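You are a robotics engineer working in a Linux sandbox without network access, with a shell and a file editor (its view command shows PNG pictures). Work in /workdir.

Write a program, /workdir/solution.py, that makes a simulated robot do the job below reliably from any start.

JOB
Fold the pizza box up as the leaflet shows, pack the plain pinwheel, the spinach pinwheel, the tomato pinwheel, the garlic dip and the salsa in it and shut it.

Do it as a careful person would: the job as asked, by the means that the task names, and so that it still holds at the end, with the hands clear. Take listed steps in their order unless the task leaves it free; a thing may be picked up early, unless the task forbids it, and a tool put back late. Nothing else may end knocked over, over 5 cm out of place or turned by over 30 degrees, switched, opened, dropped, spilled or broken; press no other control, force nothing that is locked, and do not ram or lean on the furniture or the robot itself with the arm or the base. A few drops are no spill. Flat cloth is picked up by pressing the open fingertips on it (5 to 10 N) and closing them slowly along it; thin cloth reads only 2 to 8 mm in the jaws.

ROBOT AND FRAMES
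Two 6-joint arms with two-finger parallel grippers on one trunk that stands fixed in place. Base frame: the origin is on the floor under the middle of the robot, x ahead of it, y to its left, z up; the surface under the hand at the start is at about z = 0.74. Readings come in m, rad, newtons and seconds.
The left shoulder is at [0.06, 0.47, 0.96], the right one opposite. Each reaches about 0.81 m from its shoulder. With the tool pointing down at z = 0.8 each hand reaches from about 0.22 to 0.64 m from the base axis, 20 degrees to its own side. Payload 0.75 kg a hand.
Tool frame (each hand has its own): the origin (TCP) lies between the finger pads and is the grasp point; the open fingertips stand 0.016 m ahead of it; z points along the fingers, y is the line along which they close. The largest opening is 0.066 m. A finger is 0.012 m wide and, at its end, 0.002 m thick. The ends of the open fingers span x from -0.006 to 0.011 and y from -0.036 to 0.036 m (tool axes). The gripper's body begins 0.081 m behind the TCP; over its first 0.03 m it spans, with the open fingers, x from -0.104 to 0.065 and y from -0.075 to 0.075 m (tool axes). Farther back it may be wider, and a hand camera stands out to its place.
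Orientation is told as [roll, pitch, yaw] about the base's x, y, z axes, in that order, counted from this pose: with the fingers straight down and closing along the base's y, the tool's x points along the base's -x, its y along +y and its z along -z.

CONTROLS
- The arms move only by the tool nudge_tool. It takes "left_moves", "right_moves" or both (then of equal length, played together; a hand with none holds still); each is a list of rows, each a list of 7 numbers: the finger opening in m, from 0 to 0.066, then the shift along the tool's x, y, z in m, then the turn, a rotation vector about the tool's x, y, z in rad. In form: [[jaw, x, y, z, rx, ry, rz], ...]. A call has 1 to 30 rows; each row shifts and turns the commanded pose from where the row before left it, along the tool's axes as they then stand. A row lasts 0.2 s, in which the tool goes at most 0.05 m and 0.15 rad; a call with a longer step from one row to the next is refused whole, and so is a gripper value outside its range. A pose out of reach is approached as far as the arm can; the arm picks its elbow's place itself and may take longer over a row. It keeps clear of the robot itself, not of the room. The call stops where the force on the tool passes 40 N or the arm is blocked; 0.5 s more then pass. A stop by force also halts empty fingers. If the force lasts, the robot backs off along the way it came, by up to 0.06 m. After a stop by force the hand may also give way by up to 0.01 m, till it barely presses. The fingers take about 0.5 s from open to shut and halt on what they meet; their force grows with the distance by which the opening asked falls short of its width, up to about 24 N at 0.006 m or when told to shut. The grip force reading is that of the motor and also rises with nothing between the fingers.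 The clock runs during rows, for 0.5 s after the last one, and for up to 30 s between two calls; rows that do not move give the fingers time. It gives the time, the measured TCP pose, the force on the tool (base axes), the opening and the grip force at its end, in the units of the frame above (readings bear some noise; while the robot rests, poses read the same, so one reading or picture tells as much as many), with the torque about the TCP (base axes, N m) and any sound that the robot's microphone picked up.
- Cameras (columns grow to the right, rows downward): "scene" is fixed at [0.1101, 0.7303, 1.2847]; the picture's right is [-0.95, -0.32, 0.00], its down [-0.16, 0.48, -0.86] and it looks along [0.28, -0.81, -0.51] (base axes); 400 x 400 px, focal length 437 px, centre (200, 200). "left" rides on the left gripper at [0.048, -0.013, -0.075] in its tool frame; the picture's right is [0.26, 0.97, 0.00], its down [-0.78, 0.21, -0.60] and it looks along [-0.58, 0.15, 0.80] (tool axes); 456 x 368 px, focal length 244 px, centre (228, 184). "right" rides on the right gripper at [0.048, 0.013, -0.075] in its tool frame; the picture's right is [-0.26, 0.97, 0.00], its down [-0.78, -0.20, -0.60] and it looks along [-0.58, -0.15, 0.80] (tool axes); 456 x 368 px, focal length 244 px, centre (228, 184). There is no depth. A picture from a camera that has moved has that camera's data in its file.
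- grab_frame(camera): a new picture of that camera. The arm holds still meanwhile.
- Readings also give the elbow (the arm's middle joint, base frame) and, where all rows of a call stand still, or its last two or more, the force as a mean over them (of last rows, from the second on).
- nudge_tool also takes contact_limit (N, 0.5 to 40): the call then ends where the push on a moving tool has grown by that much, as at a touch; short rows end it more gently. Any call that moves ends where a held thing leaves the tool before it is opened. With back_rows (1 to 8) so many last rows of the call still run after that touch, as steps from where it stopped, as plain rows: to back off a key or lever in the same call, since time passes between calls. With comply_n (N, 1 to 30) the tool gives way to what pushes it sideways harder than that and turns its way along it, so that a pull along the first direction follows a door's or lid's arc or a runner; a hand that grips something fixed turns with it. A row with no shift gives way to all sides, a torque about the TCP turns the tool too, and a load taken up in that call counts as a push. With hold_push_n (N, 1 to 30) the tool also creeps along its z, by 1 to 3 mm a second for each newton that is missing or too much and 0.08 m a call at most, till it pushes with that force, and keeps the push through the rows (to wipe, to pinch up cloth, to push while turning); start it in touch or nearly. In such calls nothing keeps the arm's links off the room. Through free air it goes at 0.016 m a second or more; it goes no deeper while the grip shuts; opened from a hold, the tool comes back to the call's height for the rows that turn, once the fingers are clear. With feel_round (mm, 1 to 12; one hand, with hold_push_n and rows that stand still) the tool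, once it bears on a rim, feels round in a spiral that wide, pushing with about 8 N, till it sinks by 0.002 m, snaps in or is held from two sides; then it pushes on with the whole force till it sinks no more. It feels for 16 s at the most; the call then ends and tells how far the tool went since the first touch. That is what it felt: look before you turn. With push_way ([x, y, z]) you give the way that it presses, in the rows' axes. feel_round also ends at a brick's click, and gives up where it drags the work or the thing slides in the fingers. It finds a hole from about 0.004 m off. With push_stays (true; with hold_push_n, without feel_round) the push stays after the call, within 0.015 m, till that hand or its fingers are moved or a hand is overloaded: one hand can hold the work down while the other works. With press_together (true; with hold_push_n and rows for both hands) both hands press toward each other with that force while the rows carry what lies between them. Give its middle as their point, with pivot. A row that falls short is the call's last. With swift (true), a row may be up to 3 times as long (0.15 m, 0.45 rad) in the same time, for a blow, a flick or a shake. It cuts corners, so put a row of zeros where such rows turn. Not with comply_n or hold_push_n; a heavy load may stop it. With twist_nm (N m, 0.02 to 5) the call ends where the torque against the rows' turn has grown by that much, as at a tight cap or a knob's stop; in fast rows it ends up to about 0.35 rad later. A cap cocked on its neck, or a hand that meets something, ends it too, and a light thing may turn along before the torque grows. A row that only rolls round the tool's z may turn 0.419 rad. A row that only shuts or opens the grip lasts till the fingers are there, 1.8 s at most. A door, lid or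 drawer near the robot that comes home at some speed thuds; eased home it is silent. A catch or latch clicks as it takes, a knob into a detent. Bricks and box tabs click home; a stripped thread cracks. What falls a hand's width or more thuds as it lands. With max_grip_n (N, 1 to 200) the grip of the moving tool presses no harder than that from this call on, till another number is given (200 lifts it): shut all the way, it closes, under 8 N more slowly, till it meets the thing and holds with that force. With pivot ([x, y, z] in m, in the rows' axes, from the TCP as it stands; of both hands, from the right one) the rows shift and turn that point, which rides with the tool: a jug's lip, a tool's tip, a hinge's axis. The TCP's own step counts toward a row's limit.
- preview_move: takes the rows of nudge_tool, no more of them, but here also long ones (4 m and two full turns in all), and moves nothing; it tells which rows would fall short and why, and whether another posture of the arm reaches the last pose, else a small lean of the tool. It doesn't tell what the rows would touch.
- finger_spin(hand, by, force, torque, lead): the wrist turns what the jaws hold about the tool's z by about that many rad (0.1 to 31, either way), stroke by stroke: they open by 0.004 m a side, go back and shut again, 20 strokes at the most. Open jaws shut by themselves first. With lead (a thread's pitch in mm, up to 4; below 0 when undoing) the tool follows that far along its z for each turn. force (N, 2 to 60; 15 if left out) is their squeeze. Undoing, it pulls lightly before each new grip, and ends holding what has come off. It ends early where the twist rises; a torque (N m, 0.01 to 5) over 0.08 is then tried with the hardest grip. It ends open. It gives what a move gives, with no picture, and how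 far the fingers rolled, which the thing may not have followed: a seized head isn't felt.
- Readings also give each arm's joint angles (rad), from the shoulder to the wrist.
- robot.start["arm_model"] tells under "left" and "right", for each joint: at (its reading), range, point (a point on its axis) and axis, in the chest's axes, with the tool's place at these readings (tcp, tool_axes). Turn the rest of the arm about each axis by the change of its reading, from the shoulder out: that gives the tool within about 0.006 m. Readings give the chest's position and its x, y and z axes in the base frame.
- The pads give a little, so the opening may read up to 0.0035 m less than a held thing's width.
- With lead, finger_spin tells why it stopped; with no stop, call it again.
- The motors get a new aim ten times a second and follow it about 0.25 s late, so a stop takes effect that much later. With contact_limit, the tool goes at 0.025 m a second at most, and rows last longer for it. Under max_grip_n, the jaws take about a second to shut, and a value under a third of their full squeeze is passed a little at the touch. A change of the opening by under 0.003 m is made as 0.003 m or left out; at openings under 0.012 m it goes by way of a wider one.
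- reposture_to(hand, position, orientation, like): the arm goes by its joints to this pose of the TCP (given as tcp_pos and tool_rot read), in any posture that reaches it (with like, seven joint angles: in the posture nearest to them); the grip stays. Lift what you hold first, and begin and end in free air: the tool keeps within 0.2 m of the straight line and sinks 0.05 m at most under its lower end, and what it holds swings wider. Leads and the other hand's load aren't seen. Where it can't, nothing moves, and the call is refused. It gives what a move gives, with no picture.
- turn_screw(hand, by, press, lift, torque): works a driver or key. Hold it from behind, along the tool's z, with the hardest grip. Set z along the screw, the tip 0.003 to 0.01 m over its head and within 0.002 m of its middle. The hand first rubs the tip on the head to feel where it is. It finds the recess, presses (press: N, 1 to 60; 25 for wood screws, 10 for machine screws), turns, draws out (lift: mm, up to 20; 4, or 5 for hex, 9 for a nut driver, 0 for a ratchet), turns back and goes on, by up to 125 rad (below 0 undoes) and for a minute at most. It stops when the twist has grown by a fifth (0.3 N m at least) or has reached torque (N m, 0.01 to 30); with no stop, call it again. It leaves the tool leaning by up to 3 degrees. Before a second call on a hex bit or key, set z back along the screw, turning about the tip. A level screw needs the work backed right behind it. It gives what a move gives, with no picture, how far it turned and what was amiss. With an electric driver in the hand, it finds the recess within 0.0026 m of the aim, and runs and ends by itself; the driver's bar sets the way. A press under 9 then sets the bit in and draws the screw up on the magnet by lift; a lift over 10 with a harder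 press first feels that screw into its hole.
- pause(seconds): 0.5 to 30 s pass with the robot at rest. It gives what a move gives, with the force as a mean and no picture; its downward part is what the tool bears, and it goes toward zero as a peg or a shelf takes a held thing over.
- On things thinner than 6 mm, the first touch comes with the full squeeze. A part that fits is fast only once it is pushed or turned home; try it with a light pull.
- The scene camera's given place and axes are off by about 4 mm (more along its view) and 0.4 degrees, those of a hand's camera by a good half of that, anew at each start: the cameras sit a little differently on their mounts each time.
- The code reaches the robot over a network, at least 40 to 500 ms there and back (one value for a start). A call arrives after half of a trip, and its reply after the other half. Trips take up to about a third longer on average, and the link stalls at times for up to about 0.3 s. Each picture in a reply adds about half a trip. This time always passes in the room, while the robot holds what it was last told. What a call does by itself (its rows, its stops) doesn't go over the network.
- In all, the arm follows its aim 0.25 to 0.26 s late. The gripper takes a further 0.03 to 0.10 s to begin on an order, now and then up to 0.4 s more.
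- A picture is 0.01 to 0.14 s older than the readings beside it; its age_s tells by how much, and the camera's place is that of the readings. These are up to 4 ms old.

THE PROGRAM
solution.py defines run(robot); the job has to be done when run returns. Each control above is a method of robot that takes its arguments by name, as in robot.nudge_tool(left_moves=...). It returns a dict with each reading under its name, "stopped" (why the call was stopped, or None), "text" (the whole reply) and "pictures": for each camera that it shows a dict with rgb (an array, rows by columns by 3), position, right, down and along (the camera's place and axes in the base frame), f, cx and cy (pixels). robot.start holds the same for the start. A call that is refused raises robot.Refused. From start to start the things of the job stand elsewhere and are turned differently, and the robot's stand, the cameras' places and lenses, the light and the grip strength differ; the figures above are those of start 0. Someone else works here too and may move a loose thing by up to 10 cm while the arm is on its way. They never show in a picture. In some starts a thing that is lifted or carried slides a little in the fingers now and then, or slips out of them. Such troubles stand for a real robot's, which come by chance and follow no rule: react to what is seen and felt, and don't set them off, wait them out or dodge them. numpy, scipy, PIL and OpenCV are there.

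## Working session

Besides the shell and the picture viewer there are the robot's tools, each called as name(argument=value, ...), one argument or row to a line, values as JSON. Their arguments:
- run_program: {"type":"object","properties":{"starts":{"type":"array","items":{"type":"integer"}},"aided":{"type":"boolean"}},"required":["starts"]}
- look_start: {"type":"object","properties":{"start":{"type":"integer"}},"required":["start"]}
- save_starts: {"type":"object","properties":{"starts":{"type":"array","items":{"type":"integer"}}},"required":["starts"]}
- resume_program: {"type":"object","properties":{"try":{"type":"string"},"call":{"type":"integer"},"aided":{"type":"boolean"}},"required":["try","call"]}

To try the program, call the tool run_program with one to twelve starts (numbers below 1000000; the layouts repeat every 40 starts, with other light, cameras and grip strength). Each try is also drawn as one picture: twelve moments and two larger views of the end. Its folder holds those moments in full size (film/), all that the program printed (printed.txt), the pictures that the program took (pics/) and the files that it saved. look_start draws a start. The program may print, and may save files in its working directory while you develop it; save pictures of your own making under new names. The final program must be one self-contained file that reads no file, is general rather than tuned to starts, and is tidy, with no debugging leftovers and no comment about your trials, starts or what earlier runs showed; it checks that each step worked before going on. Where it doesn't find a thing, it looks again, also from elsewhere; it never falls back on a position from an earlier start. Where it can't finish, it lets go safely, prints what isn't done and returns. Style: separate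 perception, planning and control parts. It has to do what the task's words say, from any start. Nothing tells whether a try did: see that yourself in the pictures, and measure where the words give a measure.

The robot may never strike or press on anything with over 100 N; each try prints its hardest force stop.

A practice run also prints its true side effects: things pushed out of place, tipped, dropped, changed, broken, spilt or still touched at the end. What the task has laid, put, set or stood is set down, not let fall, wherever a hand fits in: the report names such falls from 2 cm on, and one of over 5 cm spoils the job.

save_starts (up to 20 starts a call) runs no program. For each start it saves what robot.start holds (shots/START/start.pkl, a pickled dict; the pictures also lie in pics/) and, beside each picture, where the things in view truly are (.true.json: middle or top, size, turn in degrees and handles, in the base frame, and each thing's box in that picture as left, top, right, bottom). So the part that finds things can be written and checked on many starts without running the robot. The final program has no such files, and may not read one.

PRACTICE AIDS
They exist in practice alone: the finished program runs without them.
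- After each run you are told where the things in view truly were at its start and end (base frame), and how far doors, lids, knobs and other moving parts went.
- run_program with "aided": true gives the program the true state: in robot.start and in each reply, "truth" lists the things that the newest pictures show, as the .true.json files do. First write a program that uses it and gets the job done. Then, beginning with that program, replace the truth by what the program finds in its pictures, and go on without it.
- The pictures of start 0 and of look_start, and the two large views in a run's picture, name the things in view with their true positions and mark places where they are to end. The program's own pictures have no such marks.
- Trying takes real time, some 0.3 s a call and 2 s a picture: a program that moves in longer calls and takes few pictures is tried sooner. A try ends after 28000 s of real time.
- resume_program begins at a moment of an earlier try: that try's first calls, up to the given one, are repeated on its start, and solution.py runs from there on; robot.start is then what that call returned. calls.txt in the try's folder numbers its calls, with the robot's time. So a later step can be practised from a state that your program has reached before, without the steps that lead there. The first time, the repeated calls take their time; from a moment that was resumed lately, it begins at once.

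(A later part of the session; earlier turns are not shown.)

```bash
cd /workdir && wc -l src/*.py
```

```text
   245 src/a_model.py
   624 src/b_see.py
   299 src/c_plan.py
   275 src/c_plan2.py
   148 src/c_plan3.py
   193 src/d_arm.py
   178 src/e_work.py
   487 src/f_job.py
  2449 total
```

```bash
cd /workdir && cat src/f_job.py
```

```text
# ======================================================================================
# THE JOB
# ======================================================================================

GENTLE_GRIP = 4                  # newtons, well under what dents food
PACKING_PLACE = 0.375, -0.1, 0   # where both hands reach the box best once its walls stand
SPRUNG_OPEN = {"front wall": 53, "wall top": 50, "inner wall": 45}
AJAR = {"back wall": 70, "lid": 55}
STANDING = 76                    # degrees from which a wing or the flap finds its way into the box


class Hands(Workplace):
    """Carries out actions on the box."""

    holding = None

    def approach(self, option, hand):
        """Brings a hand to the start of its moves, and returns them as planned after a last look from there."""
        arm = self.arms[hand]
        for attempt in range(3):
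            plan = option(self.box)
            misses = self.tracker.misses(hand, plan.contact, plan.panel)
            if self.tracker.doubt(misses) > 2.5:
                self.study(arm, [plan.contact], misses, 1.5, tries=2)
                plan = option(self.box)
            self.go(arm, plan.start.pose, plan.start.jaw)
            if self.box_is_elsewhere(arm):
                raise Trouble("the box is not where it was")
            fresh = option(self.box)
            sure = self.tracker.doubt(misses) < 2.5 + attempt
            if sure and np.linalg.norm((fresh.contact - plan.contact)[:3, 3]) < 0.012:
                return fresh
        raise Trouble("the box does not keep its place")

    @contextmanager
    def doing(self, action, slip, creases, or_else=()):
        """Gets the hands ready for an action, and afterwards frees them and takes over its expected result."""
        spare, option, hold = self.room.choose(action, self.box)
        if spare < TOO_TIGHT:
            raise Trouble("there is no room for the hands")
        arm = self.arms[option(self.box).hand]
        other = self.arms[OTHER[arm.hand]]
        self.park(arm if hold else other)
        try:
            if hold:
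                self.holding = self.approach(hold, other.hand)
                self.lead(other, self.holding["near"])
                other.relent()
            plan = self.approach(option, arm.hand)
            try:
                yield arm, plan
                self.lead(arm, plan["leave"], max_grip_n=200)
            except Trouble:
                slip = max(slip, 15)
                self.back_off(arm)
                raise
            finally:
                unchanged = {name: angle for name, angle in self.box.angles.items() if abs(plan.result.angles[name] - angle) > 22}
                self.tracker.expect(plan.result, slip, creases, or_else or unchanged)
        finally:
            self.end_hold()

    def end_hold(self):
        holding, self.holding = self.holding, None
        if holding:
            self.arms[holding.hand].follow(holding["leave"])

    @staticmethod
    def lead(arm, way, **options):
        if not arm.follow(way, **options):
            raise Trouble(f"the {arm.hand} hand was stopped")

    def back_off(self, arm):
        arm.move(jaw=max(arm.width + 14, 24), max_grip_n=200)
        arm.move(arm.aim @ shift(z=-50))

    def pinch(self, arm, way):
        self.lead(arm, way)
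        arm.grip()
        if arm.width < 0.3:
            raise Trouble("the fingers missed the card")

    def lift(self, name):
        with self.doing(lifting(name), 6, {name: 9}) as (arm, plan):
            self.lead(arm, plan["near"])
            arm.settle(1.2 if self.box.angles[name] < 5 else 3)
            self.lead(arm, plan["press"])
            self.lead(arm, plan["shut"], max_grip_n=5 if "ear" in name else 8)
            self.lead(arm, plan["work"])

    def squeeze(self, name):
        with self.doing(squeezing(name), 8, {name: 10, name.replace("side", "back ear"): 6}) as (arm, plan):
            self.lead(arm, plan["near"])
            self.lead(arm, plan["shut"], max_grip_n=200)
            arm.grip()
            self.lead(arm, plan["work"])

    def handle(self, action, creases, seconds=0.0, slip=9, or_else=()):
        with self.doing(action, slip, creases, or_else) as (arm, plan):
            self.pinch(arm, plan["near"])
            self.lead(arm, plan["work"])
            if seconds:
                arm.wait(seconds)
            self.lead(arm, plan["back"])

    def bend_wing(self, wing, held=True):
        """Bends a wing till the gripper's body meets the lid, which pries the jaws apart. True if the grip was firm."""
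        with self.doing(overbending_wing(wing, held), 9, {wing: 8, "back wall": 3, "lid": 3}) as (arm, plan):
            self.lead(arm, plan["near"][:-1])
            arm.settle(1.2)
            self.pinch(arm, plan["near"][-1:])
            self.lead(arm, plan["work"])
            crease, least = self.box.crease(wing), arm.width
            for _ in range(6):
                before = Step(arm.aim)
                self.lead(arm, [Step(crease @ turn(Y, -2.2) @ inverse(crease) @ arm.aim)])
                least = min(least, arm.width)
                if arm.width > least + 0.35:
                    self.lead(arm, [before])
                    break
            arm.wait(15)
            firm = arm.width < CARD + 0.5
            self.lead(arm, plan["back"])
            return firm

    def tip_forward(self):
        with self.doing(tipping_forward(), 8, {"front wall": 8, "wall top": 2, "inner wall": 2}) as (arm, plan):
            self.pinch(arm, plan["near"])
            self.lead(arm, plan["work"])
            arm.wait(10)
            half = len(plan["back"]) // 2
            self.lead(arm, plan["back"][:half])
            self.end_hold()
            self.lead(arm, plan["back"][half:])

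    def roll(self):
        with self.doing(rolling_over(), 4, {"front wall": 1.5}, SPRUNG_OPEN) as (arm, plan):
            self.lead(arm, plan["near"])
            arm.insist(plan["work"], 6)
            if arm.insist(plan["press"], 14)[2] < -6:
                raise Trouble("the ears do not give way")
            arm.insist(plan["curl"], 5)
            for step in plan["sink"] + plan["shut"]:
                self.lead(arm, [step])
            self._latch(arm, plan)

    def seat_tabs(self):
        with self.doing(seating_tabs(), 4, {"front wall": 1.5}, SPRUNG_OPEN) as (arm, plan):
            self.lead(arm, plan["near"])
            self._latch(arm, plan)

    def _latch(self, arm, plan):
        """A hard squeeze brings the tabs over their slots, and a light one draws them down till they click."""
        for newtons in (5, 9, 12):
            arm.grip()
            if arm.width < 11:
                break
            arm.move(push=down(newtons))
        else:
            raise Trouble("the inner wall does not go home")
        for force in (8, 11, 11):
            if self.clicks:
                break
            self.lead(arm, plan["regrip"], max_grip_n=200)
            arm.grip()
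            arm.grip(force)
            for step in plan["draw"]:
                if not self.clicks and arm.pose[2, 3] > TABLE + 6 * MM:
                    self.lead(arm, [step])
            arm.move(arm.pose)

    def press(self, action, seconds, creases=()):
        """Presses on the box, and tells how many millimetres above their aim the fingertips have stayed."""
        with self.doing(action, 2, creases) as (arm, plan):
            self.lead(arm, plan["near"])
            arm.wait(seconds)
            return (arm.pose - plan.contact)[2, 3] / MM

    def push_lid(self):
        with self.doing(pushing_lid(), 5, {"back wall": 7, "lid": 6}) as (arm, plan):
            self.lead(arm, plan["near"] + plan["work"])
            arm.wait(10)
            self.lead(arm, plan["back"])

    def push_lid_shut(self):
        """The lid is pushed over till it hovers above the front wall, the flap is tucked in, and the lid
        is pressed home. False if the wings have landed on the sides, and the lid has been let open again."""
        with self.doing(pushing_lid(shut=True), 5, {"back wall": 4, "lid": 4, "flap": 3}, AJAR) as (arm, plan):
            self.lead(arm, plan["near"] + plan["work"])
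            if (arm.aim - arm.pose)[:3, 3] @ plan["work"][-1].box.frame("lid")[:3, 2] > 4.5 * MM:
                plan.result = self.box.bent({"back wall": 41, "lid": 17})
                plan.parts["leave"] = [Step(step.pose) for step in (plan["near"] + plan["work"])[::-1]]
                return False
            self.lead(arm, plan["hover"])
            self.lead(self.left, self.holding["work"], pace=0.4)
            self.lead(arm, plan["enter"])
            self.lead(self.left, self.holding["ease"])
            self.lead(arm, plan["sink"])
            self.end_hold()
            self.lead(arm, plan["home"])
            arm.wait(5)
            return True

    def ferry(self, name):
        """Takes one of the goods to a free spot in the box and sets it down there."""
        arm = self.left
        taking, put = self._come_to(name)
        self.lead(arm, taking["near"][:-1])
        arm.settle(2)
        try:
            self.lead(arm, taking["near"][-1:], pace=0.5)
            arm.grip(GENTLE_GRIP)
            self._feel_for(name)
            self.lead(arm, taking["leave"], pace=0.6)
            self._feel_for(name)
            self.go(arm, put(self.box).start.pose)
            self._feel_for(name)
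            if self.box_is_elsewhere(arm):
                raise Trouble("the box is not where it was")
            putting = put(self.box)
            self.lead(arm, putting["near"], pace=0.5)
            self._feel_for(name)
        except Trouble:
            self._put_back(taking)
            raise
        self.goods[name] = apply(putting.contact, HELD * MM) * [1, 1, 0] + Z * (TABLE + CARD * MM)
        self._let_go(putting["leave"])

    def _come_to(self, name):
        """Brings the open hand up to one of the goods and sees that it is still there: (plan to take it, way to put it)."""
        for _ in range(5):
            foot, others = self.goods[name], [place for other, place in self.goods.items() if other != name]
            take, put = ferrying(self.room, foot, others, self.tray, self.box)
            self.go(self.left, take(foot, self.box).start.pose)
            if name not in self.spot(foot, 0.13):
                self.seek(name, foot)
            elif np.linalg.norm(self.goods[name] - foot) < 0.012:
                return take(self.goods[name], self.box), put
        raise Trouble(f"the {name} does not keep its place")

    def _feel_for(self, name):
        self.left.loaded = 2 * RADIUS - 8 < self.left.width < 2 * RADIUS + 4
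        if not self.left.loaded:
            raise Trouble(f"the {name} is not in the fingers")

    def _put_back(self, taking):
        arm = self.left
        if arm.loaded:
            with suppress(Trouble):
                self.go(arm, taking["leave"][0].pose)
            arm.move(shift(z=(taking.contact - arm.aim)[2, 3] / MM) @ arm.aim, pace=0.5)
        self._let_go([Step(arm.aim, 58), Step(shift(z=50) @ arm.aim)])

    def _let_go(self, way):
        self.left.loaded = False
        self.lead(self.left, way[:1] * 3)
        self.lead(self.left, way[1:], max_grip_n=200)

    def shove(self, action):
        with self.doing(action, 15, {}) as (arm, plan):
            self.lead(arm, plan["near"])
            self.lead(arm, plan["work"], pace=0.7)

    def make_room(self, needs, liked):
        """Moves the box if the hands lack room for the coming actions, given as (action, crease angles)
        with the next one first; True if it did."""
        spares = [self.room.choose(action, self.box.bent(angles))[0] for action, angles in needs]
        first, least = spares[0], min(spares) if self.room.room_for(self.box) > 0 else min(*spares, 0)
        if least > ENOUGH:
            return False
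        for moving, move in ((carrying, partial(self.handle, creases={})), (dragging, self.shove)):
            if moving(self.box, self.box.floor).options:
                spare, place = self.room.place_for(needs, liked, self.box, partial(moving, self.box))
                if place is not None and least > 0 and apart(place, self.box.floor) < 0.012:
                    return False
                if spare > max(least + 3, TOO_TIGHT) or spare > TOO_TIGHT > first:
                    move(moving(self.box, place))
                    return True
            if first > 0:
                break
        return len(needs) > 1 and first <= 0 and self.make_room(needs[:1], liked)


class Job(Hands):
    """The leaflet's steps. Each looks at what the box is like and does the next thing, till its goal is seen to be met."""

    def __init__(self, robot):
        super().__init__(robot)
        self.bends_owed = dict.fromkeys(WINGS, 3)      # tries that are left to bend each wing with a firm grip
        self.tried, self.in_order, self.lid_pressed = set(), False, False

    def achieve(self, step, creases, tries, goal):
        for attempt in range(tries):
            try:
                if attempt and creases:
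                    self.check(self.right, creases)
                if step():
                    return
            except Trouble as trouble:
                print(f"{goal}: {trouble}; trying again")
        raise Trouble(f"could not {goal}")

    def raise_sides(self):
        def ease(side):
            ear = side + " back ear"
            return min(self.room.choose(lifting(ear), self.box)[0], self.room.choose(tilting(side), self.box.bent({ear: 20}))[0], 5)

        for side in sorted(SIDES, key=ease, reverse=True):
            self.achieve(partial(self._raise_side, side), [side + " side", side + " back ear"], 24, f"fold the {side} side up")

    def _raise_side(self, side):
        wall, ear = side + " side", side + " back ear"
        angle = self.box.angles[wall]
        if angle > 79:
            return True
        stages = [(lifting(ear), {}), (tilting(side), {ear: 20}), (lifting(wall), {wall: 20}),
                  (squeezing(wall), {wall: 32}), (overbending(wall), {wall: 62})]
        stage = 4 if angle > 48 else 3 if angle > 28 else 2 if angle > 12 else int(self.box.angles[ear] > 12)
        if self.make_room([(stages[stage][0], {})] + stages[stage + 1:], (0.37 - 0.02 * SIDES[side], -0.2, 0)):
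            return False
        if stage in (0, 2):
            self.lift(wall if stage else ear)
        elif stage == 1:
            self.handle(tilting(side), {wall: 8, ear: 5}, 8)
        elif stage == 3:
            self.squeeze(wall)
        else:
            self.handle(overbending(wall), {wall: 5, ear: 14, side + " front ear": 5}, 12)

    def turn_ears_in(self, end):
        for side in SIDES:
            self.achieve(partial(self._turn_ear_in, side, end), [f"{side} {end} ear"], 8, f"turn the {side} {end} ear in")

    def _turn_ear_in(self, side, end):
        ear = f"{side} {end} ear"
        if self.box.angles[ear] > 72:
            return True
        ears = [f"{side} {end} ear" for side in SIDES]
        liked = (0.36, -0.22, 0) if end == "front" else PACKING_PLACE
        if not self.make_room([(rolling(name), {}) for name in ears if self.box.angles[name] <= 72], liked):
            self.handle(rolling(ear), {ear: 6}, 10 if end == "front" else 4)

    def roll_front_wall(self):
        self.achieve(self._roll_front_wall, ["front wall", "inner wall"], 12, "roll the front wall over")

    def _roll_front_wall(self):
        angles = self.box.angles
        if self.clicks:
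            self.tracker.lock({**ROLLED, **UPRIGHT})
            self.press(pressing_wall_top(), 1)
            return True
        if angles["front wall"] > 84 and angles["wall top"] + angles["inner wall"] > 160:
            self.press(pressing_wall_top(), 1)
            return None if self.clicks else self.seat_tabs()
        flat = angles["front wall"] < 14
        needs = [(tipping_forward(), {}), (rolling_over(), {"front wall": 25})] if flat else [(rolling_over(), {})]
        if not self.make_room(needs, (0.38, -0.15, 0)):
            return self.tip_forward() if flat else self.roll()

    def raise_lid_flaps(self):
        for name in (*WINGS, "flap"):
            self.achieve(partial(self._raise_lid_part, name), [name, "back wall", "lid"], 12, f"fold the {name} up")

    def _lid_needs(self, raised):
        angles, needs = self.box.angles, []
        for wing in WINGS:
            if angles[wing] < 45:
                needs += [(raising_wing(wing), raised), (overbending_wing(wing), {**raised, wing: 60})]
            elif not self._stands(wing):
                needs += [(overbending_wing(wing), raised)]
        wings_up = {**raised, "far wing": 84, "near wing": 84}
        return needs + [(raising_flap(), wings_up), (pushing_lid(), {**wings_up, "flap": 84})] + self._packing_needs()

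    @staticmethod
    def _packing_needs():
        opened = {"back wall": 41, "lid": 10, "flap": 84, "far wing": 84, "near wing": 84}
        return [(setting_down(SPOTS[0]), opened), (setting_down(SPOTS[-1]), opened), (pushing_lid(shut=True), opened)]

    def _lifts_lid(self, least):
        """If the lid slopes by less than some degrees, tips the box back to bend the back wall; True if it had to."""
        if self.box.angles["back wall"] + self.box.angles["lid"] > least:
            return False
        if not self.make_room([(tipping_back(), {})] + self._lid_needs({"back wall": 28, "lid": 0}), PACKING_PLACE):
            self.handle(tipping_back(), {"back wall": 10, "lid": 8}, 10)
        return True

    def _stands(self, name):
        return self.box.angles[name] > STANDING and not self.bends_owed.get(name)

    def _raise_lid_part(self, name):
        if self._stands(name):
            return True
        needs, untouched = self._lid_needs({}), self.box.angles["far wing"] < 20
        if self._lifts_lid(21 if untouched else 12) or self.make_room(needs, PACKING_PLACE):
            return False
        if name == "flap" or self.box.angles[name] < 45:
            self.handle(needs[0][0], {name: 8, "back wall": 3, "lid": 3}, 10 if name == "flap" else 1)
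        else:
            self.bends_owed[name] = 0 if self.bend_wing(name) else max(self.bends_owed[name] - 1, 0)

    def raise_back_wall(self):
        self.achieve(self._raise_back_wall, ["back wall", "lid"], 7, "fold the back wall up")
        with suppress(Trouble):
            self.press(pressing_wall_top(), 1)

    def _raise_back_wall(self):
        if self.box.angles["back wall"] > 35:
            return True
        cramped = self.room.choose(pushing_lid(), self.box)[0] < TOO_TIGHT
        if not self._lifts_lid(20 if cramped else 8) and not self.make_room([(pushing_lid(), {})], PACKING_PLACE):
            self.push_lid()

    def pack(self):
        self.achieve(lambda: not self.make_room(self._packing_needs(), PACKING_PLACE), ["back wall"], 5, "make room for packing")
        self.park(self.right)
        self.achieve(self._pack_next, (), 20, "pack the five things")

    def _pack_next(self):
        if not self.in_order:
            with suppress(Trouble):
                self.find_tray(self.tray[:3, 3])
            self.spot(self.tray[:3, 3], 0.2)
        if not self.in_order and self.tried:
            self.find_box(self.left)
            self.look_at(self.left, self.box.floor[:3, 3], (0.22, 0.34))
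            self.spot(self.box.floor[:3, 3], 0.2)
        waiting = [name for name in GOODS if not (name in self.tried and name in self.goods and self.in_box(self.goods[name]))]
        if not waiting:
            return True
        name, self.in_order = waiting[0], False
        if name in self.tried or name not in self.goods:
            self.seek(name, self.goods.get(name, self.tray[:3, 3]))
        self.tried |= {name}
        self.ferry(name)
        self.seek(name, self.box.floor[:3, 3])
        self.in_order = True

    def shut(self):
        self.achieve(self._shut, ["back wall", "lid"], 16, "shut the lid")

    def _shut(self):
        slope, pressed, self.lid_pressed = self.box.angles["back wall"] + self.box.angles["lid"], self.lid_pressed, False
        if pressed and slope > 177:
            return True
        if slope > 168:
            self.lid_pressed = self.press(pressing_lid(), 10, {"back wall": 3, "lid": 4}) < 10
        elif any(self.bends_owed.values()):
            wing = max(WINGS, key=self.bends_owed.get)
            if not self.make_room([(overbending_wing(wing, held=False), {})], PACKING_PLACE):
                self.bends_owed[wing] -= 1
                self.bend_wing(wing, held=False)
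        elif not self.make_room([(pushing_lid(shut=True), {})], PACKING_PLACE) and not self.push_lid_shut():
            self.bends_owed = dict.fromkeys(WINGS, 1)

    def clear_hands(self):
        for arm in (self.left, self.right):
            for _ in range(3):
                try:
                    self.park(arm)
                    break
                except Trouble:
                    with suppress(Trouble):
                        self.back_off(arm)
                        arm.move(shift(z=40) @ arm.aim)


def run(robot):
    job = Job(robot)
    stages = [("find the blank and the tray", job.survey),
              ("fold the sides up", job.raise_sides),
              ("turn the front ears in", partial(job.turn_ears_in, "front")),
              ("roll the front wall over", job.roll_front_wall),
              ("turn the back ears in", partial(job.turn_ears_in, "back")),
              ("fold the lid's wings and flap up", job.raise_lid_flaps),
              ("fold the back wall up", job.raise_back_wall),
              ("pack the pinwheels and the dips", job.pack),
              ("shut the lid", job.shut)]
    try:
        while stages:
            stages[0][1]()
            print("Done:", stages.pop(0)[0])
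    except Trouble as trouble:
        print(f"Stopped: {trouble}. Not done: {'; '.join(name for name, _ in stages)}.")
    finally:
        job.clear_hands()
```

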